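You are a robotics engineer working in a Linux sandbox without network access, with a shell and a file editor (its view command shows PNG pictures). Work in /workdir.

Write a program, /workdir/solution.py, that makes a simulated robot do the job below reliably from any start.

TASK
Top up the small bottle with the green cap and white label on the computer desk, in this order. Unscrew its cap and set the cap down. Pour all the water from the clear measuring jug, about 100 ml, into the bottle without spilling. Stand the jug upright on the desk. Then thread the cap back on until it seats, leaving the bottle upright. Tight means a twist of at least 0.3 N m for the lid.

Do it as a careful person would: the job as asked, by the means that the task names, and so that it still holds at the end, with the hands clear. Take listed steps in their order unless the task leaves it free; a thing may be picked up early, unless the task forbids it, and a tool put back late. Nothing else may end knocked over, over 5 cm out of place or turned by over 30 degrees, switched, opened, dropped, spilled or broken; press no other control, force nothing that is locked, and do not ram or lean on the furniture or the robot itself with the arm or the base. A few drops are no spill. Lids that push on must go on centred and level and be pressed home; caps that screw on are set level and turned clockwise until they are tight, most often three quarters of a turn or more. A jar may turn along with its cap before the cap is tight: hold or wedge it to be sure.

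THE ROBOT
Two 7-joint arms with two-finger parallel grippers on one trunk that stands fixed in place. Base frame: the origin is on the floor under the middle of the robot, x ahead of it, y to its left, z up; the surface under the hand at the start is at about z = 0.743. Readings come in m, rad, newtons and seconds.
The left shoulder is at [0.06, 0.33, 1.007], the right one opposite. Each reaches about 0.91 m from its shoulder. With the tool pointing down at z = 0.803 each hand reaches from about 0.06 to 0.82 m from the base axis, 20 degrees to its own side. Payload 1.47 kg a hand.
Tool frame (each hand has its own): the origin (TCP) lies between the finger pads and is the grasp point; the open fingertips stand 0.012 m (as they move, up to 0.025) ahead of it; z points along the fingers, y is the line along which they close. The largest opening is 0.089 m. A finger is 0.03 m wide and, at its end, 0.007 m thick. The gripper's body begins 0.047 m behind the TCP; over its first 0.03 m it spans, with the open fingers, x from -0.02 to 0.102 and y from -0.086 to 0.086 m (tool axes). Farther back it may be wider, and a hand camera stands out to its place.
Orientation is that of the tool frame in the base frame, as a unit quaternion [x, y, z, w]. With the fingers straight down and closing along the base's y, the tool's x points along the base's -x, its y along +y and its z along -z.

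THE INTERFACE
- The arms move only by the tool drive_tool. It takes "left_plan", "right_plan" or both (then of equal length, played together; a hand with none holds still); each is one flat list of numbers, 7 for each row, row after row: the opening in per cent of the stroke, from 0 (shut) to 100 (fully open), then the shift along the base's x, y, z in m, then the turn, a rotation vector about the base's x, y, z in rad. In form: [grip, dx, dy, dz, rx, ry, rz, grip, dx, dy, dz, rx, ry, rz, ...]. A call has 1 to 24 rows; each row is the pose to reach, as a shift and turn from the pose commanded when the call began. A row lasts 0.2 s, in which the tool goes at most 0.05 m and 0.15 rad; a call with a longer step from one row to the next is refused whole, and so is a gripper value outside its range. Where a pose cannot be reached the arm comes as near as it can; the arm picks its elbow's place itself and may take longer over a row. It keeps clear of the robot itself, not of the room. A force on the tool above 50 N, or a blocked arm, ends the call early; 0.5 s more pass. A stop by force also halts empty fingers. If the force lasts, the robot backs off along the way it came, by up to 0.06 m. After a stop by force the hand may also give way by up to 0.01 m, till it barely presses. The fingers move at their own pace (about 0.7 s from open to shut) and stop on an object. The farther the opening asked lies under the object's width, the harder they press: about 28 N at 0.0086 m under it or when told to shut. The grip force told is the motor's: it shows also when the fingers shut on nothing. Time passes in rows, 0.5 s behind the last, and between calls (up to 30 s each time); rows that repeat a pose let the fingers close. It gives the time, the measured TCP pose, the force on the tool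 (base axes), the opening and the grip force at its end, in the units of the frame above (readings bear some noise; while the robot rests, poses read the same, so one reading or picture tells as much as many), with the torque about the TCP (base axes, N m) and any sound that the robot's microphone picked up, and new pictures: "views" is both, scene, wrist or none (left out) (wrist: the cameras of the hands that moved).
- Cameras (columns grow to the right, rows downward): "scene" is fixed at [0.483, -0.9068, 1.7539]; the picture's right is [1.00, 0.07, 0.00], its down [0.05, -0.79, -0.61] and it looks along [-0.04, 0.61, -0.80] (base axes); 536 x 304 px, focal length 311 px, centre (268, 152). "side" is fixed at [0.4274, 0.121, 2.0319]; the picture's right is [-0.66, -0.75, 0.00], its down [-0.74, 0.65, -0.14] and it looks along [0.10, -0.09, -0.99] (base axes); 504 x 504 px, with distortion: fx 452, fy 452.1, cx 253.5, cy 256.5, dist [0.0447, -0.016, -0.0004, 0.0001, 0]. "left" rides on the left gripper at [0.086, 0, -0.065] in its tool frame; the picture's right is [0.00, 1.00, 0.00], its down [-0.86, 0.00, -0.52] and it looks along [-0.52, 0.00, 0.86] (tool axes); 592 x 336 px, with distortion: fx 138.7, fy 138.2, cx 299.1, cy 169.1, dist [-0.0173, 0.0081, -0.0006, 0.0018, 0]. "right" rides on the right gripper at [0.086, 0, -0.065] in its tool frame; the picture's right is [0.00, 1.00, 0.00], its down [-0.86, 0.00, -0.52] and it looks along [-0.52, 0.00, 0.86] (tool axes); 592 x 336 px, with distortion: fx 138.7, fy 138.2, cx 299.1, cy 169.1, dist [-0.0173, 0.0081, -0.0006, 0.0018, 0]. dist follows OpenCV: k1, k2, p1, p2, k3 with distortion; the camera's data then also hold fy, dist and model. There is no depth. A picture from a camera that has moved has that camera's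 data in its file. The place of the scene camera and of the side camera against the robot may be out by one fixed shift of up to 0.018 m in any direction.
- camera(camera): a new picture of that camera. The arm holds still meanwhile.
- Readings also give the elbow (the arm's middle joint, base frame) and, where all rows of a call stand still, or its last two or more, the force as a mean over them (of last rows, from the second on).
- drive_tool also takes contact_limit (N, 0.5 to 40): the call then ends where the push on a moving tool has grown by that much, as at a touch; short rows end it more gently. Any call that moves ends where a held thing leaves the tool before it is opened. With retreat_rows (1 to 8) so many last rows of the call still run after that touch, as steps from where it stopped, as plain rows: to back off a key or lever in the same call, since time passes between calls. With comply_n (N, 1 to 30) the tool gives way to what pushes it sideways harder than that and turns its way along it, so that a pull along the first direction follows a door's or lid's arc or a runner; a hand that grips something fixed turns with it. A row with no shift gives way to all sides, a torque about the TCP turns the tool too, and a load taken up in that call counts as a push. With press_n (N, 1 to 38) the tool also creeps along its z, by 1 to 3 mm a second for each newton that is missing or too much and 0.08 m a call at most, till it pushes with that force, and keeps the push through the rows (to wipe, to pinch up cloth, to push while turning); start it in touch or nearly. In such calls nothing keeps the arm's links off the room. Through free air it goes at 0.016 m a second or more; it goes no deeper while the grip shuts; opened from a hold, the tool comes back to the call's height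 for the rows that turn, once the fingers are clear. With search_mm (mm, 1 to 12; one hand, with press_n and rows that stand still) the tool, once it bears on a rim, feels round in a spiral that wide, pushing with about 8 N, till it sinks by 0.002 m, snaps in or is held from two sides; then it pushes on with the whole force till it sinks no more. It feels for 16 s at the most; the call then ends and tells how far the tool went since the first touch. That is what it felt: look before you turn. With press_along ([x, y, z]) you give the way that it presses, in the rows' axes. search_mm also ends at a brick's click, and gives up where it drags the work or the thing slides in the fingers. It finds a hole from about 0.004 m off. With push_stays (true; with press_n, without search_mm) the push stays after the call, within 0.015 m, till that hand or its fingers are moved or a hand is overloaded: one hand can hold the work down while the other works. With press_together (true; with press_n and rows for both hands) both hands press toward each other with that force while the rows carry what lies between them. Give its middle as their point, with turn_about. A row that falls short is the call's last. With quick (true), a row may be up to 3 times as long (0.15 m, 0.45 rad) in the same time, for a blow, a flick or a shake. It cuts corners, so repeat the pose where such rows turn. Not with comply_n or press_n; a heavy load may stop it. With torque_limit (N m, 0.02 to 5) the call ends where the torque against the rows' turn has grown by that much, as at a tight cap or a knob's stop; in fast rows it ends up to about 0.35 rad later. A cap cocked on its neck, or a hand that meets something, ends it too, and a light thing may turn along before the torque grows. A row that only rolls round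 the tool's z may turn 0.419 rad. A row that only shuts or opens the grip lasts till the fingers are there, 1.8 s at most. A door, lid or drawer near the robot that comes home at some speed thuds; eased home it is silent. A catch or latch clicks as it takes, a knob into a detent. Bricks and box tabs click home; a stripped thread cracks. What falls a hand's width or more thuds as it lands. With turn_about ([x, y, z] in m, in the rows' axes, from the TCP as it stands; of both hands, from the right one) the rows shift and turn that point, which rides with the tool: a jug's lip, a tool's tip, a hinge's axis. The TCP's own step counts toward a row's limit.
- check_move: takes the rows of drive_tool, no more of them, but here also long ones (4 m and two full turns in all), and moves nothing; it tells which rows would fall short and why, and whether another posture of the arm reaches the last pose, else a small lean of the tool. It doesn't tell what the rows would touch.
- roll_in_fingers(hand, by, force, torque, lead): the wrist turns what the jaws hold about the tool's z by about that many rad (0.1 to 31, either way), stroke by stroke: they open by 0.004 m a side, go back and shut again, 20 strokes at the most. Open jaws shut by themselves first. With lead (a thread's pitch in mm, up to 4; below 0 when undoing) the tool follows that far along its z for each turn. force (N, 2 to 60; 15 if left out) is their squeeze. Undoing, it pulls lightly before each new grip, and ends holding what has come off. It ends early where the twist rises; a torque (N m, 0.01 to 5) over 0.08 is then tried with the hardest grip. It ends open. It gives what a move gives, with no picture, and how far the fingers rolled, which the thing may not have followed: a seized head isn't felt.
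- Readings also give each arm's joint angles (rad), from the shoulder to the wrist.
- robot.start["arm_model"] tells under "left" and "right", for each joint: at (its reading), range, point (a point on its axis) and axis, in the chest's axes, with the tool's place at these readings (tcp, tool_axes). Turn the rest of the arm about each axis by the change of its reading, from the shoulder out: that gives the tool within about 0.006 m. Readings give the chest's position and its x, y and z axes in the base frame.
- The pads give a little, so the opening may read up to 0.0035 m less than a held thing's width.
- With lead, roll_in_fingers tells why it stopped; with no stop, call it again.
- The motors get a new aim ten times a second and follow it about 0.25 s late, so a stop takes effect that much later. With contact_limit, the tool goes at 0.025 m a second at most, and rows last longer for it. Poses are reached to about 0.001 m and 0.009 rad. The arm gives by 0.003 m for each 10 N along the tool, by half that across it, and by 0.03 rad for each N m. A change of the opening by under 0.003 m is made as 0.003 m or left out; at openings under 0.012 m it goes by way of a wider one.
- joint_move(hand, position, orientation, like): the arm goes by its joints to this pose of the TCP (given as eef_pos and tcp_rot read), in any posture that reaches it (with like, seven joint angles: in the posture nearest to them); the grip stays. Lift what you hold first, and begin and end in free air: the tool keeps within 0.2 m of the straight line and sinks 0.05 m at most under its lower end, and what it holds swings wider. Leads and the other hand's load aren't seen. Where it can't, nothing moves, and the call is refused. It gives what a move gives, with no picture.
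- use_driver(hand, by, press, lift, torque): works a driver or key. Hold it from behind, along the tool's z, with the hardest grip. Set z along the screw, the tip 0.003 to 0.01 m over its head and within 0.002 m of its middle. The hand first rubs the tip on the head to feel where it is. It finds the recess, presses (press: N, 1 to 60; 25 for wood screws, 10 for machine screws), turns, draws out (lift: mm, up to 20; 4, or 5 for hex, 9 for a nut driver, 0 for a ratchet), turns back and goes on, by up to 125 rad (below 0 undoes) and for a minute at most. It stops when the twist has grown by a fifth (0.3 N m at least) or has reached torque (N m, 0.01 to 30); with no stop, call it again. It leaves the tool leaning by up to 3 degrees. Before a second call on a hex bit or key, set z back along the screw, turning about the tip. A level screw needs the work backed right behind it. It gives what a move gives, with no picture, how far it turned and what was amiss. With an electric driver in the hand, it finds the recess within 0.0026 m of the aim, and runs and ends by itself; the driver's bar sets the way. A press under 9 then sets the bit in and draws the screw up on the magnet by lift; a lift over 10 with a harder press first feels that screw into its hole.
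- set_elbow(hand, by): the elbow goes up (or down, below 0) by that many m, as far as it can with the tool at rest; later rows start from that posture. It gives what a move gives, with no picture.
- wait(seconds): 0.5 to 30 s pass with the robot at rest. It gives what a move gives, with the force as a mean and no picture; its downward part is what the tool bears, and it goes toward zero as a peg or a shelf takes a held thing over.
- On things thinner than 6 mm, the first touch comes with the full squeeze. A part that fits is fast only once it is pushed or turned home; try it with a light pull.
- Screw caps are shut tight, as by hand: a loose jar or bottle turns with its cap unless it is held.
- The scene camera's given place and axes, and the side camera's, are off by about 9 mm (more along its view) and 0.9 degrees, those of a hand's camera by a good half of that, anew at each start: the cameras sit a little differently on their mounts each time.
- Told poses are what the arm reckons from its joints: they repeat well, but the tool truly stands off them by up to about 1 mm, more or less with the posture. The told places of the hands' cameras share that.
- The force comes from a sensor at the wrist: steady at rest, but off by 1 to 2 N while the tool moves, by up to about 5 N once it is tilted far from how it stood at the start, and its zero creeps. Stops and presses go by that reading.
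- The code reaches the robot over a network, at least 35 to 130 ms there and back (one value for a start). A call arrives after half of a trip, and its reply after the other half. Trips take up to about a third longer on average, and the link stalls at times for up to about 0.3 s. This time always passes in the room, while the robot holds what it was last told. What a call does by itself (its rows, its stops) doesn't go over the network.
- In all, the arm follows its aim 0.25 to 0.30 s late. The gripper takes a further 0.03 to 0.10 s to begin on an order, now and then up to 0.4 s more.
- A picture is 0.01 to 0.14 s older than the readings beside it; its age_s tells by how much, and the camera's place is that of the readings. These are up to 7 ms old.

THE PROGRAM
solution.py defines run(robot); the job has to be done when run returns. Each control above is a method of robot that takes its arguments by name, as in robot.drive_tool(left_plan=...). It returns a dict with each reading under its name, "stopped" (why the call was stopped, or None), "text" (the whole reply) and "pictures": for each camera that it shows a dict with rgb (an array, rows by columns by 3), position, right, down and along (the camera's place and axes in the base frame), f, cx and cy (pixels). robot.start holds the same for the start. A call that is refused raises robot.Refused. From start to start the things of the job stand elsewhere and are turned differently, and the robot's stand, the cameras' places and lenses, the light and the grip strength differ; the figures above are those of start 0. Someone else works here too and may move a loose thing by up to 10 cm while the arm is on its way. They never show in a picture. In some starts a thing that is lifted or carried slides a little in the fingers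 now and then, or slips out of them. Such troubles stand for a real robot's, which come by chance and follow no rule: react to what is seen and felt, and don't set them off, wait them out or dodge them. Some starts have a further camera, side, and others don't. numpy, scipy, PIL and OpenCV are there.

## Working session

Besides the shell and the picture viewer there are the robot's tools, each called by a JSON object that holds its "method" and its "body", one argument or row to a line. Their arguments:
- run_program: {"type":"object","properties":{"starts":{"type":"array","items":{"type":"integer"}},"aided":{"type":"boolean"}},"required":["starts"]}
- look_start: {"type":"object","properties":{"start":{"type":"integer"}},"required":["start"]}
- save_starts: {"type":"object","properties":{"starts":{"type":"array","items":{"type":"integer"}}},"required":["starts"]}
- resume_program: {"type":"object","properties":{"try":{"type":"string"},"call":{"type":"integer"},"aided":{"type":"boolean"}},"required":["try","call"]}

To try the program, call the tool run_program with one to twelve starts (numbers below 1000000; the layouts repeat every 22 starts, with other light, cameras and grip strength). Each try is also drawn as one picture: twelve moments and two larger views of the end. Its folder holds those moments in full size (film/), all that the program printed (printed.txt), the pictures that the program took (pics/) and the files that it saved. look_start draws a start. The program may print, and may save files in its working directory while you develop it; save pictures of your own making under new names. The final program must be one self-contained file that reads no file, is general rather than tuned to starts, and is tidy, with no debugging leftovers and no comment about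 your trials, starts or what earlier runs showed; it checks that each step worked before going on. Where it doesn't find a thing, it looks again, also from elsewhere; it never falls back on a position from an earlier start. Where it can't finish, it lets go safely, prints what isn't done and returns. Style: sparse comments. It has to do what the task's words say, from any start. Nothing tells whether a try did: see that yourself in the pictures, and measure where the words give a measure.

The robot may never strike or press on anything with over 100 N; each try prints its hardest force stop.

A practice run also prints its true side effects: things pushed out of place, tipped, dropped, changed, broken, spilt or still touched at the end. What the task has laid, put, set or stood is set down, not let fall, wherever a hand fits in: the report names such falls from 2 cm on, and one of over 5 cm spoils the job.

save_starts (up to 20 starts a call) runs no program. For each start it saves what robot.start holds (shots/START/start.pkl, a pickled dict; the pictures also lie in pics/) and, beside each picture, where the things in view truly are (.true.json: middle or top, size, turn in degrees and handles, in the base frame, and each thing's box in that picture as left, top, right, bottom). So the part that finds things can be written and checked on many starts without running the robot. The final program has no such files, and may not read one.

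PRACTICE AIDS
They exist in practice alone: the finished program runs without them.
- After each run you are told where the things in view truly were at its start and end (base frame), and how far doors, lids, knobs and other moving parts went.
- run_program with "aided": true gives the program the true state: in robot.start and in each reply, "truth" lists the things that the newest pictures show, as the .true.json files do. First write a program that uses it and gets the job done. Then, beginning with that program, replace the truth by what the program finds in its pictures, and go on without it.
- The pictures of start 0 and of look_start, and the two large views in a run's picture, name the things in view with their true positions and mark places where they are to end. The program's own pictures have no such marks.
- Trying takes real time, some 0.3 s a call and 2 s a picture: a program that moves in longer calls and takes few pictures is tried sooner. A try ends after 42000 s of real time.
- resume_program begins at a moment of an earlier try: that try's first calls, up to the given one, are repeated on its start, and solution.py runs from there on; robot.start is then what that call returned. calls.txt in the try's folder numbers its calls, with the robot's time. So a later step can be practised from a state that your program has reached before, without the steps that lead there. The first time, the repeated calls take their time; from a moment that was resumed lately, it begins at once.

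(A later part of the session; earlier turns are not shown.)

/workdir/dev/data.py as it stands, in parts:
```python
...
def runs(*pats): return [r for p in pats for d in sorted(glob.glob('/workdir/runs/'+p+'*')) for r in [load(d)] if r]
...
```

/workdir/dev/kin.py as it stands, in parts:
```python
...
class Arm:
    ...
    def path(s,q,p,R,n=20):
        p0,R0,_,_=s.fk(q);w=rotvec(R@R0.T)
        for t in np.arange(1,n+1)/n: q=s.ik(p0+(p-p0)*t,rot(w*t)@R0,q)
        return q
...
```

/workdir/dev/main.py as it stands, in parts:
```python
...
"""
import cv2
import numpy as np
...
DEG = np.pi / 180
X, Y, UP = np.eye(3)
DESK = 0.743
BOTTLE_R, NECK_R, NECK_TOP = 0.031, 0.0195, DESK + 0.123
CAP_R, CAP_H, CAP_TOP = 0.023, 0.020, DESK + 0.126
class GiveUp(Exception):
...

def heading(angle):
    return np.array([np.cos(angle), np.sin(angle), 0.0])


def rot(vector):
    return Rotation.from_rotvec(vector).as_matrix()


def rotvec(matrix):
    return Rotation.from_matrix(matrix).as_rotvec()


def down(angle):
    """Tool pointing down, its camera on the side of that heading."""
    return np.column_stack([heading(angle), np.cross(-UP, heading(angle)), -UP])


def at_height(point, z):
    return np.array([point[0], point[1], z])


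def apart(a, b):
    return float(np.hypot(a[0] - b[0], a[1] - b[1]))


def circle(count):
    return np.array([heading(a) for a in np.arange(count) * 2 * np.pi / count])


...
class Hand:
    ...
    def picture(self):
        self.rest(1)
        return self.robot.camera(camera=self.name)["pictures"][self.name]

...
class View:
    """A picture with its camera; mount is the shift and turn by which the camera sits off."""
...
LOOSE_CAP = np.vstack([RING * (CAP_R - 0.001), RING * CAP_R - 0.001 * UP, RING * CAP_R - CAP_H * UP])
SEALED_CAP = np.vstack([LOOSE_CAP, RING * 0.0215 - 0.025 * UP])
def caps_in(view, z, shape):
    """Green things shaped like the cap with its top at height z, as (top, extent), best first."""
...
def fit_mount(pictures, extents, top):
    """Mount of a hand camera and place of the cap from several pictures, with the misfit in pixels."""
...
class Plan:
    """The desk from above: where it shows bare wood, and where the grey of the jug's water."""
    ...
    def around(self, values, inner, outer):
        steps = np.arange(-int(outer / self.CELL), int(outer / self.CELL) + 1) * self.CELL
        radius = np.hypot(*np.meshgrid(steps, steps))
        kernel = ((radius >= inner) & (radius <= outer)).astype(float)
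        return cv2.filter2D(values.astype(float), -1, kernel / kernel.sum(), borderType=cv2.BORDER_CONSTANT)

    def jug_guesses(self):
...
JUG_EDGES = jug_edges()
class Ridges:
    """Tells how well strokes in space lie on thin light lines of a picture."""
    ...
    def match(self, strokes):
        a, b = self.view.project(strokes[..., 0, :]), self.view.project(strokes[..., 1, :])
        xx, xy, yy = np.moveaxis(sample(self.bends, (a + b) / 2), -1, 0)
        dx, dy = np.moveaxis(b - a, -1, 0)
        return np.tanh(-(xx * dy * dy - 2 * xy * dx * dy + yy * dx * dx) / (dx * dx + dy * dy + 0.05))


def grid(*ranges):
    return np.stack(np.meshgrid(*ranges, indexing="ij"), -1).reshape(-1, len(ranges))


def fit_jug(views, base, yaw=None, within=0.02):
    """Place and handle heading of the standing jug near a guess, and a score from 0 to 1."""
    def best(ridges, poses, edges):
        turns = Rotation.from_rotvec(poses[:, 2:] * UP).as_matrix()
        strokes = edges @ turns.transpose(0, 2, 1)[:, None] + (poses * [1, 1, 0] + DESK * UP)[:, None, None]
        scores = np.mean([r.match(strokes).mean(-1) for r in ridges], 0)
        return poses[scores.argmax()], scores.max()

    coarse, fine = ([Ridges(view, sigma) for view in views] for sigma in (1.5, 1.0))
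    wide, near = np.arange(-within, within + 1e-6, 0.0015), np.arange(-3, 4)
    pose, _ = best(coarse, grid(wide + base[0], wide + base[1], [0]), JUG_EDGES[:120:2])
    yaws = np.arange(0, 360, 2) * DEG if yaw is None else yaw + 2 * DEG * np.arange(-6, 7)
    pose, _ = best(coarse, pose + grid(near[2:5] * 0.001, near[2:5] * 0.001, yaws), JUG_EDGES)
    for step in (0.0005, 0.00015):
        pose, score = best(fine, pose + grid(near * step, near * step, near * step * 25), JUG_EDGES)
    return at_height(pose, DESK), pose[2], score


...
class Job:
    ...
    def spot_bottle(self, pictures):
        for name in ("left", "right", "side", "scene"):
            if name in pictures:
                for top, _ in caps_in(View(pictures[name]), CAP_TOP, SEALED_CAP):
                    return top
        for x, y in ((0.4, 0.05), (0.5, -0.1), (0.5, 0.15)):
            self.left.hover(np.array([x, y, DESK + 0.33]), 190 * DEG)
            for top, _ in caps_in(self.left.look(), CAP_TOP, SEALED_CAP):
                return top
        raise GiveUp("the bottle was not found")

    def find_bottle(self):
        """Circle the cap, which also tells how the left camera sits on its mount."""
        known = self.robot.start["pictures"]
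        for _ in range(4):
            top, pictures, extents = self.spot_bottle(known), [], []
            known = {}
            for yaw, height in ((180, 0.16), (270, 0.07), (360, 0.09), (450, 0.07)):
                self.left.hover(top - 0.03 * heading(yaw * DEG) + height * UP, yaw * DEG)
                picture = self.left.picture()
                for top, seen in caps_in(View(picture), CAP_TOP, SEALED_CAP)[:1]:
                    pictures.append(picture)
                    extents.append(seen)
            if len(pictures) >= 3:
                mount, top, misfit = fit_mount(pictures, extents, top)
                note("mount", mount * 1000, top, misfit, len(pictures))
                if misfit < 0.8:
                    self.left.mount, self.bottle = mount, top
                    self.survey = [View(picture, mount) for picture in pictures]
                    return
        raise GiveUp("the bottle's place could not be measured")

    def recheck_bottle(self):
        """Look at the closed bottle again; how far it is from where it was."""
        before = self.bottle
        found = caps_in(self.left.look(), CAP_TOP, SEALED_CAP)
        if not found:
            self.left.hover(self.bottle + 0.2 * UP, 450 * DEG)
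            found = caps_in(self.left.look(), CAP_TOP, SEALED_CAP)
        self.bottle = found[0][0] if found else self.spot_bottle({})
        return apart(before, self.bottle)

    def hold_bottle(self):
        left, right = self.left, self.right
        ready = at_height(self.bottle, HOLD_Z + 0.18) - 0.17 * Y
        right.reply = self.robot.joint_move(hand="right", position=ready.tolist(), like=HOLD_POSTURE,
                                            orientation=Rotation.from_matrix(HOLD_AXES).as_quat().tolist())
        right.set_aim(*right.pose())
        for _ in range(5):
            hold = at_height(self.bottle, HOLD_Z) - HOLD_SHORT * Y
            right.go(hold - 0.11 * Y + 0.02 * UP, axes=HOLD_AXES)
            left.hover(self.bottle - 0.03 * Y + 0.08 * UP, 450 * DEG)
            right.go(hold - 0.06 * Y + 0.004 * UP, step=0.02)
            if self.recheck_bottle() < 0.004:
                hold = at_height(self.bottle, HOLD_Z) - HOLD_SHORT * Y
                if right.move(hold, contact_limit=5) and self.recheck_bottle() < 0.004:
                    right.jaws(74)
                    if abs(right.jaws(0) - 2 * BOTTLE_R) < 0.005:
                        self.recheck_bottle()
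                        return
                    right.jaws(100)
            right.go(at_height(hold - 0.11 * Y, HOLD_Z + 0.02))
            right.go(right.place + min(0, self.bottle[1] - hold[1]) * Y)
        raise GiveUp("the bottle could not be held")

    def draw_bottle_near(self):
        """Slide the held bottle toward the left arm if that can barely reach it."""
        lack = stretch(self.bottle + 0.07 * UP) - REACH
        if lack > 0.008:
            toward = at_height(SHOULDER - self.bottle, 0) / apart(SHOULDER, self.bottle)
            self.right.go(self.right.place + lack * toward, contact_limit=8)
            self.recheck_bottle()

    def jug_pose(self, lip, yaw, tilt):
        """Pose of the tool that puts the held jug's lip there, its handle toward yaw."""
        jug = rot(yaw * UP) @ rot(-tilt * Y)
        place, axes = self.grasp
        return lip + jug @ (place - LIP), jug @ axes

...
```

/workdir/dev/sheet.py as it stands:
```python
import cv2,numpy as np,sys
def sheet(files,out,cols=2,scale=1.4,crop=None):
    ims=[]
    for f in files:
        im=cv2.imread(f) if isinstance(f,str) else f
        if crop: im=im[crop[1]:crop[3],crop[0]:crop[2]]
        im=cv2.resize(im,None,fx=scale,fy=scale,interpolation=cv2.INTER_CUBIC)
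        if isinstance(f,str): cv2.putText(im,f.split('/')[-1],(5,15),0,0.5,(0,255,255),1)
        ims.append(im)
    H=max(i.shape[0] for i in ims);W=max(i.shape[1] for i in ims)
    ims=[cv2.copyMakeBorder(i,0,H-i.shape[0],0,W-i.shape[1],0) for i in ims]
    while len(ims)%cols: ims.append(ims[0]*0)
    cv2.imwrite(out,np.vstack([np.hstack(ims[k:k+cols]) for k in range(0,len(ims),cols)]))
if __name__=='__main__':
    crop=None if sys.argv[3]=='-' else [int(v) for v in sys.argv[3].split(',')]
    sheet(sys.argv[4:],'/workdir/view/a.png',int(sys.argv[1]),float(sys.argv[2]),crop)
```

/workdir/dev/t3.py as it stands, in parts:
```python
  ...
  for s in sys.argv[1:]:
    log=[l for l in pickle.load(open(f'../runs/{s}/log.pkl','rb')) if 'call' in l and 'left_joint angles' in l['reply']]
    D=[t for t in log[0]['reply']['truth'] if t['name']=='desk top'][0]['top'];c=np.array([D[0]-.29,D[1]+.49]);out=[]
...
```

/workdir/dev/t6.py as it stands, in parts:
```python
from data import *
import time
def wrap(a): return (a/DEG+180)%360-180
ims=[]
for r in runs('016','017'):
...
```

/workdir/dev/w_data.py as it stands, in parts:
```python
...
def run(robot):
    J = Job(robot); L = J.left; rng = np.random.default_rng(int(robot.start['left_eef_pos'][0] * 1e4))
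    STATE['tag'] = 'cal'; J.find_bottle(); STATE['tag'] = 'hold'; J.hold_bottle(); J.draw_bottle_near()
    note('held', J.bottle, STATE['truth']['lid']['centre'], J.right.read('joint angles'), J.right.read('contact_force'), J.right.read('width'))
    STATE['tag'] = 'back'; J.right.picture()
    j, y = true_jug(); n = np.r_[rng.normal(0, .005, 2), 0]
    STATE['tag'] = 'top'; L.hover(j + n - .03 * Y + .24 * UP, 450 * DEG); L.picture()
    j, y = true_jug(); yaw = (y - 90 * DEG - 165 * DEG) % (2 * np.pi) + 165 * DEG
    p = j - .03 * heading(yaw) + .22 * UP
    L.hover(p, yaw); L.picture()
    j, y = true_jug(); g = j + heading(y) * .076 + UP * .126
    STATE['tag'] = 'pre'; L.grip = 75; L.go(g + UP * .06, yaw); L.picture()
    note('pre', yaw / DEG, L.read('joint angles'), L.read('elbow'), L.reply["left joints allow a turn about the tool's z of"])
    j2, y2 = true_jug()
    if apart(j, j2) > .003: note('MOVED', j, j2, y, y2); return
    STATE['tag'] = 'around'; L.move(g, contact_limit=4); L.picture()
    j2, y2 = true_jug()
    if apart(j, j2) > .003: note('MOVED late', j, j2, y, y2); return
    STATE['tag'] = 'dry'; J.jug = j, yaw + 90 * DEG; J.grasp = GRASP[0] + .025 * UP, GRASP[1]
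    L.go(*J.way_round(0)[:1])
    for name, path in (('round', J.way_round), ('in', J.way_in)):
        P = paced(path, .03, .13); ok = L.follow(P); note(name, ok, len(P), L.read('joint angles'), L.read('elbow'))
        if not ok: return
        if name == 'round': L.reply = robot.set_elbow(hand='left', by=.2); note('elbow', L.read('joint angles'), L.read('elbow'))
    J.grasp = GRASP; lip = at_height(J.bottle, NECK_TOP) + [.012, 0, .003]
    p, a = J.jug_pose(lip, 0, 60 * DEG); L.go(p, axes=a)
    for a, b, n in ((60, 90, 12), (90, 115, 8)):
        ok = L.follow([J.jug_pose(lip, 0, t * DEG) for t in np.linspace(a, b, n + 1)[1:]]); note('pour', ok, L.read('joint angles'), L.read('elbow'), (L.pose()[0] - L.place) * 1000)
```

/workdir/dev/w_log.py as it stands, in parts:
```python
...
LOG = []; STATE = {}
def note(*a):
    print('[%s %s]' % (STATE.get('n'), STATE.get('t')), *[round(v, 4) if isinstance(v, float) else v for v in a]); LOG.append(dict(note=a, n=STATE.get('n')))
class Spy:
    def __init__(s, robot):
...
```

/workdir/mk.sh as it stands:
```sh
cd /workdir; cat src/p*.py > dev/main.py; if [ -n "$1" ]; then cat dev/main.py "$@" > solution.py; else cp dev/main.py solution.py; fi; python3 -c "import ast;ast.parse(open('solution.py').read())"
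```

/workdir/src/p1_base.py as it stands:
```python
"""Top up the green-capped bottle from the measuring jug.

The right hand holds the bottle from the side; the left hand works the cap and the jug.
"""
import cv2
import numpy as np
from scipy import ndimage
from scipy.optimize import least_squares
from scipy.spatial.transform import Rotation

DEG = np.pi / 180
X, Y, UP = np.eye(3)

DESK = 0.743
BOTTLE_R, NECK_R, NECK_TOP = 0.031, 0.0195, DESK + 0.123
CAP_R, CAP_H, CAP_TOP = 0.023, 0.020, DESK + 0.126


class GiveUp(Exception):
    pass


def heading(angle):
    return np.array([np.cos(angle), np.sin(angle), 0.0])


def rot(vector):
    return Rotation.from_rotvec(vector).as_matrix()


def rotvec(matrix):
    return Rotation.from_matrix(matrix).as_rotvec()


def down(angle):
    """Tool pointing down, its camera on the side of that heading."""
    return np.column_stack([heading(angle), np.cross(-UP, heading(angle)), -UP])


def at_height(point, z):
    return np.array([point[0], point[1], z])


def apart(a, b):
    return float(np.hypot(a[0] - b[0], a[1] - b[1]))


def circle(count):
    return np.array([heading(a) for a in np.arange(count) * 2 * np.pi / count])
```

View /workdir/view/a.png

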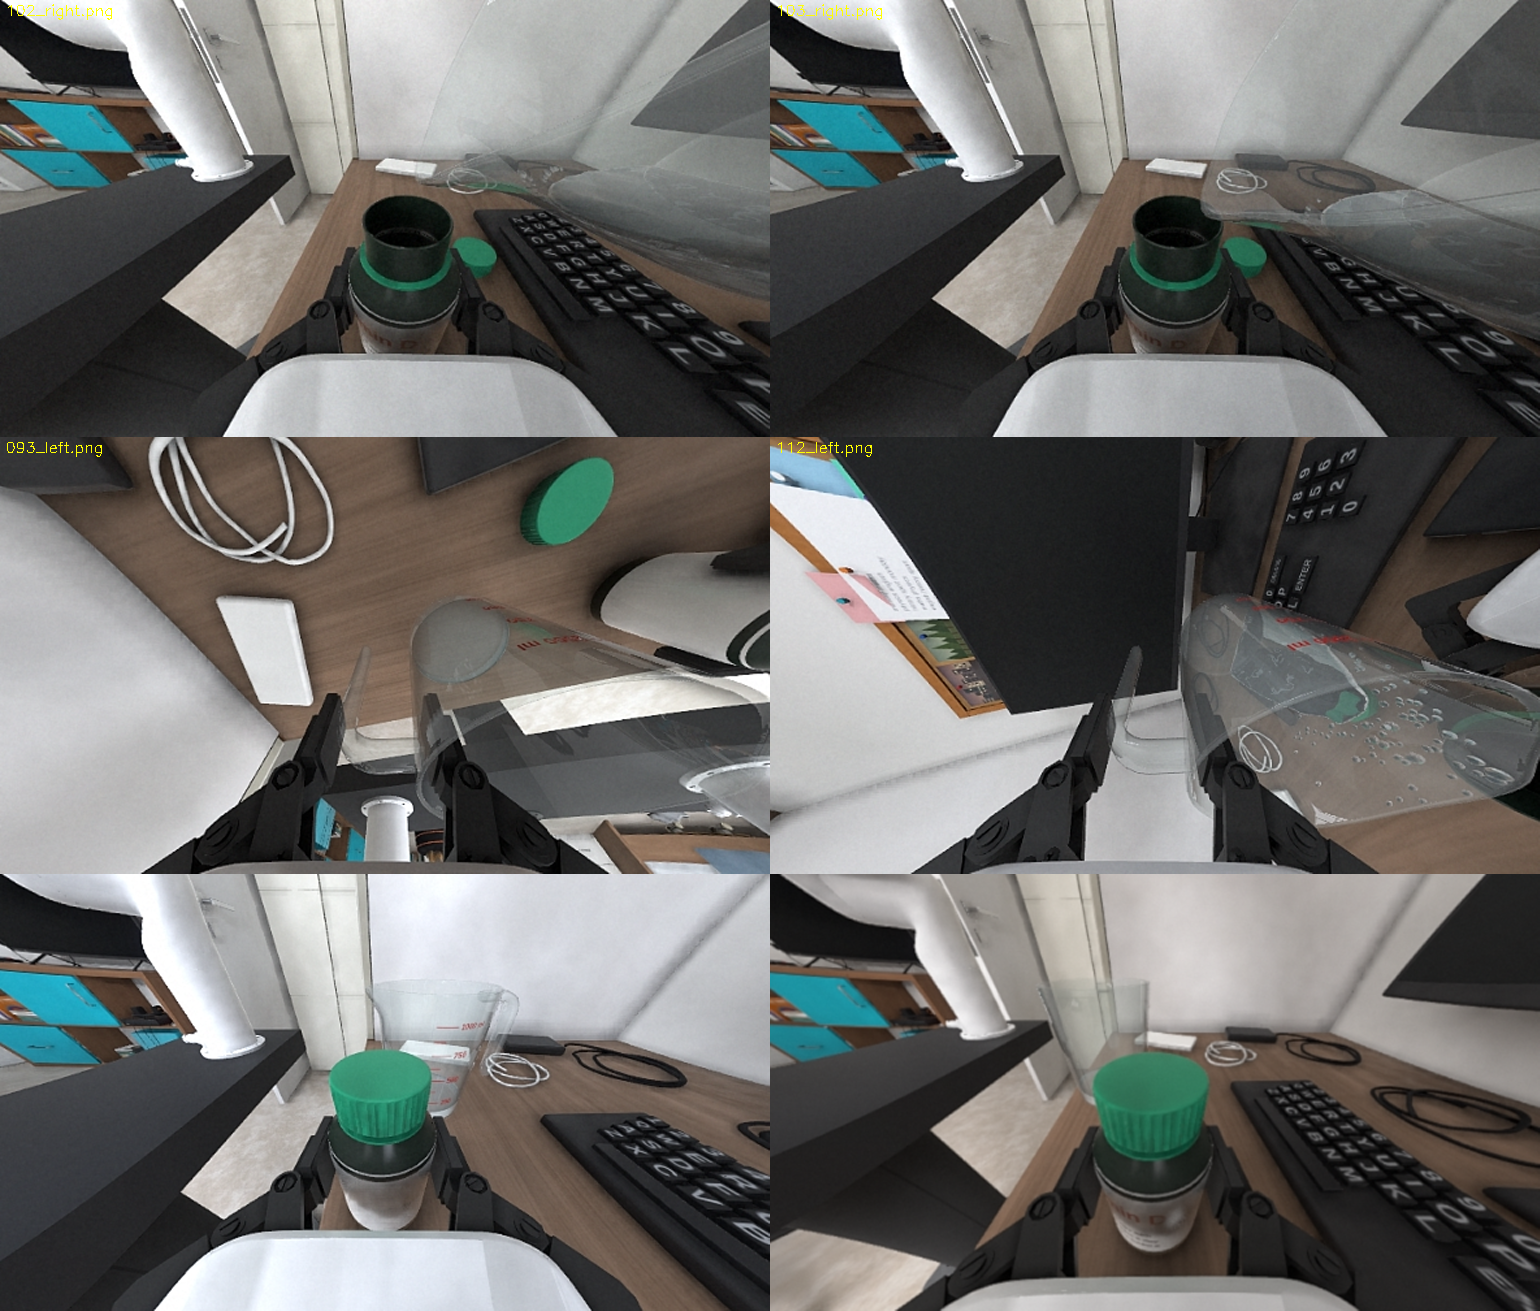

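```bash
cd /workdir && cat > src/p2_hand.py <<'EOF'
# ---------------------------------------------------------------- motion

SHOULDER, WRIST_BACK, WRIST_ASIDE, REACH = np.array([0.06, 0.33, 1.007]), 0.247, 0.076, 0.625
YAW_RANGE = 165 * DEG, 525 * DEG
ELBOW_IN = [1.9, 0.8, -1.5, 1.9, 0.8, 1.3]


def to_wrist(place, pointing=-UP):
    """From the left shoulder to its wrist, for this place and direction of the tool."""
    arm = place - WRIST_BACK * pointing - SHOULDER
    return arm - WRIST_ASIDE * unit(arm - (arm @ pointing) * pointing)


def leaning(place, yaw):
    """Tool pointing down, leaning toward the left shoulder as far as the reach asks."""
    hinge = unit(np.cross(place - SHOULDER, UP))
    for lean in np.arange(0, 40, 2) * DEG:
        axes = rot(lean * hinge) @ down(yaw)
        if np.linalg.norm(to_wrist(place, axes[:, 2])) < REACH:
            break
    return axes


def paced(path, step, turn, start=0.0, end=1.0):
    """Poses along a path, at most this far apart, starting and ending gently."""
    times = np.linspace(start, end, 101)
    poses = [path(t) for t in times]
    efforts = [max(np.linalg.norm(b[0] - a[0]) / step, np.linalg.norm(rotvec(b[1] @ a[1].T)) / turn, 1e-6)
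               for a, b in zip(poses, poses[1:])]
    effort = np.cumsum([0] + efforts)
    shares = np.cumsum([0.3, 0.7] + [1] * int(max(effort[-1] - 1, 0)) + [0.7, 0.3])
    return [path(t) for t in np.interp(shares / shares[-1] * effort[-1], effort, times)]


class Hand:
    """One arm, driven by absolute poses. Its yaw counts full turns, as the wrist has to."""

    def __init__(self, robot, name):
        self.robot, self.name, self.reply = robot, name, robot.start
        self.grip, self.yaw, self.mount = 100.0, np.pi, np.zeros(6)
        self.set_aim(*self.pose())

    def read(self, what):
        return np.array(self.reply[f"{self.name}_{what}"])

    def pose(self):
        return self.read("eef_pos"), Rotation.from_quat(self.read("tcp_rot")).as_matrix()

    def set_aim(self, place, axes):
        self.place, self.axes = place, axes
        self.yaw += wrap(np.arctan2(axes[1, 0], axes[0, 0]) - self.yaw)

    def follow(self, poses, **options):
        """Drive through the poses; False if the arm was stopped or fell short."""
        while poses:
            count = 1
            while count < min(24, len(poses)) and np.linalg.norm(rotvec(poses[count][1] @ self.axes.T)) < 2.7:
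                count += 1
            part, poses = poses[:count], poses[count:]
            plan = [float(v) for place, axes in part
                    for v in (self.grip, *(place - self.place), *rotvec(axes @ self.axes.T))]
            self.reply = self.robot.drive_tool(**{f"{self.name}_plan": plan}, **options)
            stopped, reached = self.reply["stopped"] or "", self.pose()
            if "row's line" in stopped:
                way = unit(part[-1][0] - self.place)
                self.set_aim(self.place + way * (way @ (reached[0] - self.place)), self.axes)
                return False
            if stopped or "out of reach" in self.reply["text"]:
                self.set_aim(*reached)
                if "left the tool" in stopped:
                    raise Slipped(f"something slipped out of the {self.name} hand")
                return False
            place, axes = part[-1]
            self.set_aim(at_height(place, reached[0][2] - 0.0015) if "press_n" in options else place, axes)
        return True

    def move(self, place=None, yaw=None, axes=None, step=0.04, turn=0.14, **options):
        shift = np.zeros(3) if place is None else place - self.place
        spin = 0.0 if yaw is None else yaw - self.yaw
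        if axes is None:
            axes = self.axes if yaw is None else down(yaw)
        lean = rotvec(rot(-spin * UP) @ axes @ self.axes.T)
        count = int(max(np.linalg.norm(shift) / step, (abs(spin) + np.linalg.norm(lean)) / turn)) + 1
        return self.follow([(self.place + shift * t, rot(spin * t * UP) @ rot(lean * t) @ self.axes)
                            for t in np.arange(1, count + 1) / count], **options)

    def go(self, *args, **options):
        """A move through free air, which has to arrive."""
        if not self.move(*args, **options):
            raise GiveUp(f"the {self.name} hand did not get where it was sent")
        place, axes = self.place, self.axes
        if np.linalg.norm(self.pose()[0] - place) > 0.002:
            self.set_aim(self.pose()[0], axes)
            self.move(place)

    def reposture(self, place, axes, like):
        self.reply = self.robot.joint_move(hand=self.name, position=place.tolist(), like=[float(v) for v in like],
                                           orientation=Rotation.from_matrix(axes).as_quat().tolist())
        self.set_aim(*self.pose())
        if self.reply["stopped"]:
            raise GiveUp(f"the {self.name} arm was stopped on its way")
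        self.set_aim(place, axes)

    def swing_elbow(self, goal):
        """Swing the left elbow to this angle inward from its highest place."""
        for _ in range(3):
            line = unit(to_wrist(self.place, self.axes[:, 2]))
            inward = unit(np.cross(line, UP))
            upward = np.cross(inward, line)
            across, above = np.array([inward, upward]) @ (self.read("elbow") - SHOULDER)
            note("swing", np.arctan2(across, above) / DEG, goal / DEG)
            if abs(np.arctan2(across, above) - goal) < 9 * DEG or across < 0.01:
                return
            rise = (np.hypot(across, above) * np.cos(goal) - above) * upward[2]
            self.reply = self.robot.set_elbow(hand=self.name, by=float(rise))

    def rest(self, rows=2, **options):
        return self.follow([(self.place, self.axes)] * rows, **options)

    def jaws(self, percent):
        self.grip = percent
        self.rest()
        return float(self.read("width"))

    def load(self):
        self.rest(3)
        return -float(self.read("mean force")[2])

    def picture(self):
        time.sleep(0.25)
        return self.robot.camera(camera=self.name)["pictures"][self.name]

    def look(self):
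        return View(self.picture(), self.mount)


EOF
python3 - <<'EOF'
s=open('src/p1_base.py').read()
s=s.replace("import cv2","import time\n\nimport cv2").replace('''    pass

''','''    pass


class Slipped(GiveUp):
    pass

''',1).replace("def heading","def unit(vector):\n    return vector / max(np.linalg.norm(vector), 1e-9)\n\n\ndef wrap(angle, lowest=-np.pi):\n    return (angle - lowest) % (2 * np.pi) + lowest\n\n\ndef heading")
open('src/p1_base.py','w').write(s)
EOF
cat > src/p6_job.py <<'EOF'
# ---------------------------------------------------------------- the job

HOLD = np.array([0, -0.008, -0.053])
HOLD_AXES = rot(-0.1 * X) @ np.column_stack([UP, X, Y])
HOLD_POSTURE = [0.3, 0.3, -0.2, 2.3, 1.6, 1.7, -2.6]

# Between these yaws the left fingers stay clear of the right hand's camera.
CAP_YAWS = 405 * DEG, 495 * DEG
CAP_GRIP, CAP_OPEN, STROKE_RISE = 0.005, 64, 0.001
TIGHT = 0.55
TRAVEL_Z = DESK + 0.19
GRIPPER_OUTLINE = np.vstack([grid([-0.02, 0.02], [-0.08, -0.04, 0.04, 0.08], [0]),
                             grid([-0.055, 0.06, 0.105], [-0.022, 0.022], [0])])

# One finger goes inside the jug's back wall, the other outside its handle.
JUG_GRASP = np.array([0.0767, 0, 0.126]), down(-90 * DEG)
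JUG_OPEN, JUG_SPAN = 75, 0.0498
LIP = np.array([-0.0713, 0, 0.143])
CARRY = 0.035
POUR_YAW, POUR_BEARING = 385 * DEG, 70 * DEG
READY, READY_TILT = 0.014 * heading(POUR_YAW) + 0.024 * UP, 50 * DEG
POUR = 0.012 * heading(POUR_YAW) + 0.0035 * UP


class Job:
    def __init__(self, robot):
        self.robot = robot
        self.left, self.right = Hand(robot, "left"), Hand(robot, "right")
        self.bottle = self.cap = self.jug = self.jug_yaw = self.held = None
        self.grasp = JUG_GRASP
        self.survey = []

    # The bottle; self.bottle is the top of its cap when that is on.

    def spot_bottle(self, pictures):
        for name in ("left", "right", "side", "scene"):
            if name in pictures:
                for top, _ in caps_in(View(pictures[name]), CAP_TOP, SEALED_CAP):
                    return top
        for view in self.look_around():
            for top, _ in caps_in(view, CAP_TOP, SEALED_CAP):
                return top
        raise GiveUp("the bottle was not found")

    def look_around(self):
        self.left.hover(at_height(self.left.place, max(self.left.place[2], DESK + 0.25)), self.left.yaw)
        for x, y in ((0.45, 0.0), (0.5, -0.08), (0.48, 0.08)):
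            self.hover(np.array([x, y, DESK + 0.3]), self.left.yaw)
            yield self.left.look()

    def hover(self, place, yaw):
        self.left.go(place, yaw, leaning(place, yaw))

    def find_bottle(self):
        """Circle the cap, which also tells how the left camera sits on its mount."""
        left = self.left
        top = self.spot_bottle(self.robot.start["pictures"])
        self.right.reposture(top + HOLD + [0, -0.17, 0.15], HOLD_AXES, HOLD_POSTURE)
        self.right.go(top + HOLD + [0, -0.15, 0.03])
        over = top + [0.02, 0.03, 0.16]
        left.reposture(over, leaning(over, 200 * DEG), ELBOW_IN + [-2.5])
        for _ in range(4):
            pictures, extents = [], []
            for yaw, offset in ((200, [0.03, -0.02, 0.16]), (280, [0.01, 0.04, 0.075]),
                                (365, [0.06, -0.04, 0.09]), (450, [0.02, 0, 0.07])):
                self.hover(top - down(yaw * DEG) @ offset, yaw * DEG)
                picture = left.picture()
                for top, seen in caps_in(View(picture), CAP_TOP, SEALED_CAP)[:1]:
                    pictures.append(picture)
                    extents.append(seen)
            if len(pictures) < 3:
                top = self.spot_bottle({})
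                continue
            mount, fitted, misfit = fit_mount(pictures, extents, top)
            note("mount", mount * 1000, fitted, misfit, len(pictures))
            if misfit < 0.9:
                left.mount, self.bottle = mount, fitted
                self.survey = [View(picture, mount) for picture in pictures]
                return
        raise GiveUp("the bottle's place could not be measured")

    def recheck_bottle(self):
        """Look at the closed bottle again; how far it is from where it was."""
        before = self.bottle
        found = caps_in(self.left.look(), CAP_TOP, SEALED_CAP)
        self.bottle = found[0][0] if found else self.spot_bottle({})
        return apart(before, self.bottle)

    def watch_bottle(self):
        self.hover(self.bottle + [0, -0.02, 0.07], 450 * DEG)

    def hold_bottle(self):
        right = self.right
        for _ in range(5):
            right.go(self.bottle + HOLD + [0, -0.1, 0.02])
            right.go(self.bottle + HOLD + [0, -0.055, 0.004], step=0.02)
            if (self.recheck_bottle() < 0.004 and right.move(self.bottle + HOLD, contact_limit=5)
                    and self.recheck_bottle() < 0.004):
                right.jaws(74)
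                if abs(right.jaws(0) - 2 * BOTTLE_R) < 0.005:
                    self.draw_bottle_near()
                    if self.recheck_bottle() < 0.006:
                        return
                right.jaws(100)
            right.go(right.place + [0, -0.06, 0.01], step=0.02)
            right.go(np.array([right.place[0], min(right.place[1], self.bottle[1] - 0.11), right.place[2]]))
            self.watch_bottle()
            self.recheck_bottle()
        raise GiveUp("the bottle could not be held")

    def draw_bottle_near(self):
        """Slide the held bottle toward the left arm if that can barely reach it."""
        lack = np.linalg.norm(to_wrist(self.bottle + 0.07 * UP)) - REACH
        if lack > 0.008:
            shift = lack * unit(at_height(SHOULDER - self.bottle, 0))
            self.right.go(self.right.place + shift, contact_limit=8)
            self.bottle = self.bottle + shift
            self.watch_bottle()

    # The cap; self.cap is its top when it lies on the desk.

    def shut_on_cap(self):
        if abs(self.left.jaws(0) - 2 * CAP_R) > 0.004:
            raise GiveUp("the cap is not between the fingers")

    def unscrew_cap(self):
        left = self.left
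        place = self.bottle + CAP_GRIP * UP
        left.grip = CAP_OPEN
        left.go(at_height(place, TRAVEL_Z), CAP_YAWS[0])
        left.go(place + 0.028 * UP)
        left.go(place, contact_limit=4)
        for stroke in range(1, 13):
            self.shut_on_cap()
            place = place + STROKE_RISE * UP * (stroke <= 5)
            left.move(place, CAP_YAWS[1])
            if stroke >= 4:
                if left.move(place + 0.012 * UP, step=0.0012, contact_limit=3):
                    self.held = "cap"
                    return
                left.move(place)
            left.jaws(CAP_OPEN)
            left.go(place, CAP_YAWS[0])
        raise GiveUp("the cap did not come off")

    def room_for_hand(self, places):
        """For each place on the desk, the best yaw for the left hand there and the gap around it."""
        handle = heading(self.jug_yaw)
        things = [(self.bottle, 0.045), (self.jug, 0.06), (self.jug - 0.05 * handle, 0.022),
                  (self.jug + 0.08 * handle, 0.022)]
        things += [(self.bottle + [x, y, 0], 0.05) for x in (-0.04, 0.04) for y in (-0.07, -0.14, -0.21, -0.28)]
        yaws = np.arange(200, 500, 15) * DEG
        points = places[:, None, None] + np.array([GRIPPER_OUTLINE @ down(yaw).T for yaw in yaws])
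        gaps = np.min([np.linalg.norm((points - middle)[..., :2], axis=-1).min(-1) - r for middle, r in things], 0)
        choice = (np.minimum(gaps, 0.035) - 0.003 * np.abs(yaws - 400 * DEG)).argmax(1)
        return yaws[choice], gaps[np.arange(len(places)), choice]

    def free_spot(self):
        plan = Plan(self.survey)
        bare = plan.wood > 0.5
        usable = plan.around(bare, 0, 0.042) > 0.985
        usable &= plan.POINTS[..., 1] < np.percentile(plan.POINTS[bare][:, 1], 98) - 0.14
        usable &= np.linalg.norm((plan.POINTS - SHOULDER)[..., :2], axis=-1) < 0.67
        places = plan.POINTS[usable]
        yaws, gaps = self.room_for_hand(places)
        if not (gaps > 0.01).any():
            raise GiveUp("there is no free place for the cap")
        worth = (3 * np.minimum(gaps, 0.025) + 0.04 * plan.around(bare, 0, 0.07)[usable]
                 - 0.15 * np.linalg.norm((places - self.bottle)[:, :2], axis=1) + (gaps > 0.01))
        note("spot", places[worth.argmax()], yaws[worth.argmax()] / DEG, gaps[worth.argmax()])
        return places[worth.argmax()], yaws[worth.argmax()]

    def touch_down(self, place):
        """Lower the load, expected to stand with the tool at place, until the desk bears it."""
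        if (self.left.move(place + 0.005 * UP, step=0.003, contact_limit=2.5)
                and self.left.move(place - 0.008 * UP, step=0.001, contact_limit=2.5)):
            raise GiveUp(f"the desk was not felt under the {self.held}")
        note("touch", (self.left.place - place) * 1000)

    def set_cap_down(self):
        left = self.left
        spot, yaw = self.spot
        self.cap = spot + CAP_H * UP
        left.go(at_height(left.place, TRAVEL_Z), step=0.02)
        left.swing_elbow(55 * DEG)
        left.go(at_height(spot, TRAVEL_Z), yaw)
        left.go(self.cap + (CAP_GRIP + 0.02) * UP, step=0.02)
        self.touch_down(self.cap + CAP_GRIP * UP)
        left.jaws(CAP_OPEN)
        self.held = None
        left.go(at_height(spot, TRAVEL_Z + 0.01))

    def find_cap(self):
        for view in itertools.chain([self.left.look()], self.look_around()):
            for top, _ in caps_in(view, DESK + CAP_H, LOOSE_CAP):
                moved, self.cap = apart(top, self.cap), top
                return moved
        raise GiveUp("the cap was not found")

    def fetch_cap(self):
        left = self.left
        for _ in range(6):
            yaw = self.room_for_hand(self.cap[None])[0][0]
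            left.grip = CAP_OPEN + 6
            left.go(at_height(left.place, max(left.place[2], TRAVEL_Z)))
            self.hover(at_height(self.cap, TRAVEL_Z), yaw)
            if self.find_cap() > 0.008:
                continue
            left.go(self.cap + 0.04 * UP, yaw, step=0.02)
            if self.find_cap() > 0.004 or not left.move(self.cap + CAP_GRIP * UP + 0.0005 * UP, contact_limit=4):
                continue
            if abs(left.jaws(0) - 2 * CAP_R) < 0.003:
                self.held = "cap"
                left.picture()
                left.go(at_height(self.cap, TRAVEL_Z), step=0.025)
                return
            left.jaws(CAP_OPEN + 6)
        raise GiveUp("the cap could not be picked up")

    def seat_cap(self):
        left = self.left
        seat = self.bottle + (CAP_GRIP + 0.003) * UP
        left.go(at_height(seat, TRAVEL_Z), CAP_YAWS[1])
        left.go(seat + 0.028 * UP)
        left.picture()
        self.right.picture()
        left.move(seat - 0.008 * UP, step=0.0016, contact_limit=2.5)
        note("seat", (left.place - seat) * 1000)
        if left.place[2] > seat[2] + 0.005:
            left.rest(3, press_n=5, search_mm=4)
            note("searched", (left.pose()[0] - seat) * 1000)
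            left.set_aim(left.pose()[0] - 0.0015 * UP, left.axes)

    def screw_cap_on(self):
        left = self.left
        self.fetch_cap()
        self.seat_cap()
        turned = 0.0
        for _ in range(10):
            free = left.move(yaw=CAP_YAWS[0], turn=0.1, press_n=4, torque_limit=TIGHT)
            turned += CAP_YAWS[1] - left.yaw
            note("screw", turned / DEG, left.read("moment"), left.read("contact_force"), (left.pose()[0] - self.bottle) * 1000)
            self.held = None
            if not free:
                break
            left.jaws(CAP_OPEN)
            left.go(self.bottle + (CAP_GRIP + 0.002) * UP, CAP_YAWS[1])
            self.shut_on_cap()
        for _ in range(6):
            left.rest()
            note("twist", left.read("moment"))
            if -left.read("moment")[2] > TIGHT:
                break
            left.move(yaw=left.yaw - 2 * DEG)
        twist = -left.read("moment")[2]
        left.jaws(CAP_OPEN)
        if twist + left.read("moment")[2] < 0.35:
            raise GiveUp("the cap did not get tight")

    # The jug; self.jug is the middle of its base where it stands on the desk.

    def find_jug(self):
        for fresh in (False, True, True):
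            if fresh:
                self.survey = list(self.look_around())
            for guess in Plan(self.survey).jug_guesses():
                if apart(guess, self.bottle) < 0.07 or apart(guess, SHOULDER) > 0.75:
                    continue
                views = []
                for yaw in (450 * DEG, 360 * DEG):
                    self.hover(guess - 0.035 * heading(yaw) + 0.23 * UP, yaw)
                    views.append(self.left.look())
                base, yaw, score = fit_jug(views, guess)
                note("jug", base, yaw / DEG, score)
                if score > 0.5:
                    self.jug, self.jug_yaw = base, wrap(yaw, YAW_RANGE[0] + 90 * DEG)
                    self.survey += views
                    return
        raise GiveUp("the jug was not found")

    def survey_desk(self):
        self.left.swing_elbow(55 * DEG)
        self.find_jug()
        self.spot = self.free_spot()

    def grasp_pose(self):
        turn = rot(self.jug_yaw * UP)
        return self.jug + turn @ self.grasp[0], turn @ self.grasp[1]

    def close_in_on_jug(self):
        """Come down over the handle, looking twice; False if the jug is not where it was."""
        views = []
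        for offset in ([0.04, 0.04, 0.215], JUG_GRASP[0] + 0.06 * UP):
            self.hover(self.jug + rot(self.jug_yaw * UP) @ offset, self.jug_yaw - 90 * DEG)
            views.append(self.left.look())
            base, yaw, score = fit_jug(views, self.jug, self.jug_yaw, 0.003)
            latest = Ridges(views[-1], 1.5).match(base + JUG_EDGES @ rot(yaw * UP).T).mean()
            note("jug near", base, yaw / DEG, score, latest)
            if min(score, latest) < 0.35:
                return False
            self.jug, self.jug_yaw = base, yaw
        return True

    def take_jug(self):
        left = self.left
        self.grasp = JUG_GRASP
        for _ in range(5):
            left.grip = JUG_OPEN
            left.swing_elbow(50 * DEG + 0.12 * max(left.yaw + 90 * DEG - self.jug_yaw, 0))
            if self.close_in_on_jug():
                place, axes = self.grasp_pose()
                left.go(place + 0.048 * UP, axes=axes)
                left.swing_elbow(36 * DEG + 0.2 * max(self.jug_yaw - POUR_YAW, 0))
                if left.move(place, contact_limit=3):
                    self.tare = left.load()
                    left.jaws(58)
                    width = left.jaws(0)
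                    note("width", width)
                    if abs(width - JUG_SPAN) < 0.003:
                        self.held = "jug"
                        left.picture()
                        left.go(place + CARRY * UP, step=0.01)
                        self.full = left.load() - self.tare
                        left.picture()
                        return
                    left.jaws(JUG_OPEN)
                left.go(place + 0.07 * UP, step=0.02)
            self.survey = list(self.look_around())
            self.find_jug()
        raise GiveUp("the jug could not be picked up")

    def jug_pose(self, lip, yaw, tilt):
        """Pose of the tool that puts the held jug's lip there, its handle toward yaw."""
        jug = rot(yaw * UP) @ rot(-tilt * Y)
        return lip + jug @ (self.grasp[0] - LIP), jug @ self.grasp[1]

    def lip_on_way_round(self, t):
        bearing = wrap(np.arctan2(*(self.jug - self.bottle)[1::-1]), -90 * DEG)
        far = apart(self.jug, self.bottle)
        radius = np.interp(t, [0, 0.15, 1], [far, max(far, 0.16), 0.15])
        base = at_height(self.bottle, DESK + CARRY) + radius * heading(bearing + (POUR_BEARING - bearing) * t)
        yaw = np.interp(t, [0.1, 1], [self.jug_yaw, POUR_YAW])
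        return base + rot(yaw * UP) @ LIP, yaw

    def way_round(self, t):
        """From above the jug's place, round the bottle, until the spout faces it."""
        return self.jug_pose(*self.lip_on_way_round(t), 15 * DEG * t * t)

    def way_in(self, t):
        """From there until the spout is over the bottle's mouth."""
        side = self.lip_on_way_round(1)[0]
        lip = side + (at_height(self.bottle, NECK_TOP) + READY - side) * [t, t, t * t]
        return self.jug_pose(lip, POUR_YAW, np.interp(t, [0, 0.8, 1], [15 * DEG, 45 * DEG, READY_TILT]))

    def carry(self, poses):
        if not self.left.follow(poses):
            raise GiveUp("the jug could not be moved as planned")
        note("carry", self.left.read("joint angles"), (self.left.pose()[0] - self.left.place) * 1000, self.left.read("contact_force"))

    def tilt_jug(self, first, last, rows):
        lip = at_height(self.bottle, NECK_TOP) + POUR
        return [self.jug_pose(lip, POUR_YAW, tilt * DEG) for tilt in np.linspace(first, last, rows + 1)[1:]]

    def pour(self):
        left = self.left
        self.take_jug()
        self.carry(paced(self.way_round, 0.025, 0.12))
        left.picture()
        self.right.picture()
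        self.carry(paced(self.way_in, 0.02, 0.07))
        left.swing_elbow(22 * DEG)
        left.picture()
        self.right.picture()
        place, axes = self.tilt_jug(0, 57, 1)[0]
        left.go(place, axes=axes, step=0.005, turn=0.025)
        left.picture()
        self.right.picture()
        # A brisk tilt keeps the stream together.
        self.carry(self.tilt_jug(57, 91, 24))
        self.carry(self.tilt_jug(91, 118, 10))
        left.rest(8)
        left.picture()
        self.right.picture()

    def stand_jug(self):
        left = self.left
        self.carry(self.tilt_jug(118, 62, 10))
        place, axes = self.way_in(1)
        left.go(place, axes=axes, step=0.01)
        left.swing_elbow(60 * DEG)
        self.carry(paced(self.way_in, 0.03, 0.13, 1, 0) + paced(self.way_round, 0.03, 0.13, 1, 0))
        note("weights", self.full, left.load() - self.tare)
        left.picture()
        place = self.grasp_pose()[0]
        self.touch_down(place)
        left.jaws(JUG_OPEN)
        self.held = None
        left.go(place + 0.07 * UP, step=0.02)
        note("tare", left.load() - self.tare)

    def let_go(self):
        left, right = self.left, self.right
        left.jaws(max(left.grip, CAP_OPEN))
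        left.go(at_height(left.place, max(left.place[2], TRAVEL_Z)), step=0.02)
        right.jaws(74)
        right.jaws(100)
        right.go(right.place + [0, -0.08, 0.005], step=0.015)
        right.go(right.place + [0, -0.05, 0.08])
        self.hover(left.place + [-0.04, 0.02, 0.08], left.yaw)


def run(robot):
    job = Job(robot)
    steps = [(job.find_bottle, "finding the bottle"), (job.hold_bottle, "holding the bottle"),
             (job.survey_desk, "finding the jug"),
             (job.unscrew_cap, "unscrewing the cap"), (job.set_cap_down, "setting the cap down"),
             (job.pour, "pouring"), (job.stand_jug, "standing the jug on the desk"),
             (job.screw_cap_on, "screwing the cap on")]
    for step, name in steps:
        note("STEP", name)
        step()
    job.let_go()
EOF
sed -i 's/^import time/import itertools\nimport time/' src/p1_base.py; sed -i 's/self.left.hover(/self.hover(/' src/p6_job.py
python3 - <<'EOF'
s=open('/workdir/dev/w_log.py').read()
s=s.replace("def note(*a):\n","def note(*a):\n    if a[0] == 'STEP': STATE['tag'] = a[1]\n").replace("round(v, 4) if isinstance(v, float)","round(float(v), 4 if abs(v) < .1 else 2 if abs(v) < 10 else 1) if isinstance(v, (float, np.floating))")
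open('/workdir/dev/w_log.py','w').write(s)
EOF
echo "run = spied(run)" > dev/w_run.py
sh mk.sh dev/w_log.py dev/w_run.py; cd dev; cat > t8.py <<'EOF'
import main
from data import *
main.note=lambda *a:None
import time
class R0: pass
ims=[]
for r in runs('016','017'):
    rb=R0();rb.start=r['log'][0]['reply'];J=Job(rb);J.survey=views(r,'cal','top');J.jug,J.jug_yaw=r['j'],r['y'];J.bottle=at_height(r['V'][-1]['T']['lid']['centre'],CAP_TOP)
    t=time.time();p,y=J.free_spot();print(r['name'],(p-J.bottle)*1000,y/DEG,J.room_for_hand(p[None])[1]*1000,round(time.time()-t,1))
    im=cv2.resize(cv2.cvtColor((Plan(J.survey).wood*160).astype(np.uint8),8),None,fx=2,fy=2)
    px=lambda q:(int((q[1]+.4)*500),int((q[0]-.2)*500))
    cv2.circle(im,px(p),11,(0,255,0),1);cv2.circle(im,px(J.bottle),15,(0,255,255),1)
    for q in GRIPPER_OUTLINE@down(y).T+p: cv2.circle(im,px(q),2,(0,0,255),-1)
    for q in (JUG_EDGES[:,0]@rot(r['y']*UP).T+r['j']): cv2.circle(im,px(q),0,(255,255,0),-1)
    ims.append(im[40:300,80:400])
sheet(ims,'../view/a.png',4,1)
EOF
python3 t8.py
```

```text
016_start15 [  -6.  125. -126.] 410.0 [27.1] 0.4
016_start21 [ 115.   42. -126.] 380.0 [25.9] 0.3
017_start0 [ 149.    1. -126.] 395.0 [27.1] 0.2
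017_start1 [  66.  107. -126.] 380.0 [24.9] 0.2
017_start12 [ 123.   63. -126.] 335.0 [13.7] 0.2
017_start14 [ 142.   10. -126.] 395.0 [25.9] 0.2
017_start17 [ -85.   73. -126.] 455.0 [15.2] 0.2
017_start18 [  63.  113. -126.] 290.0 [22.1] 0.2
017_start19 [  70.  196. -126.] 425.0 [25.7] 0.1
017_start2 [  99.  241. -126.] 410.0 [24.9] 0.2
017_start37 [  -6.  125. -126.] 410.0 [27.1] 0.3
017_start7 [ 203.  180. -126.] 395.0 [84.] 0.1
```

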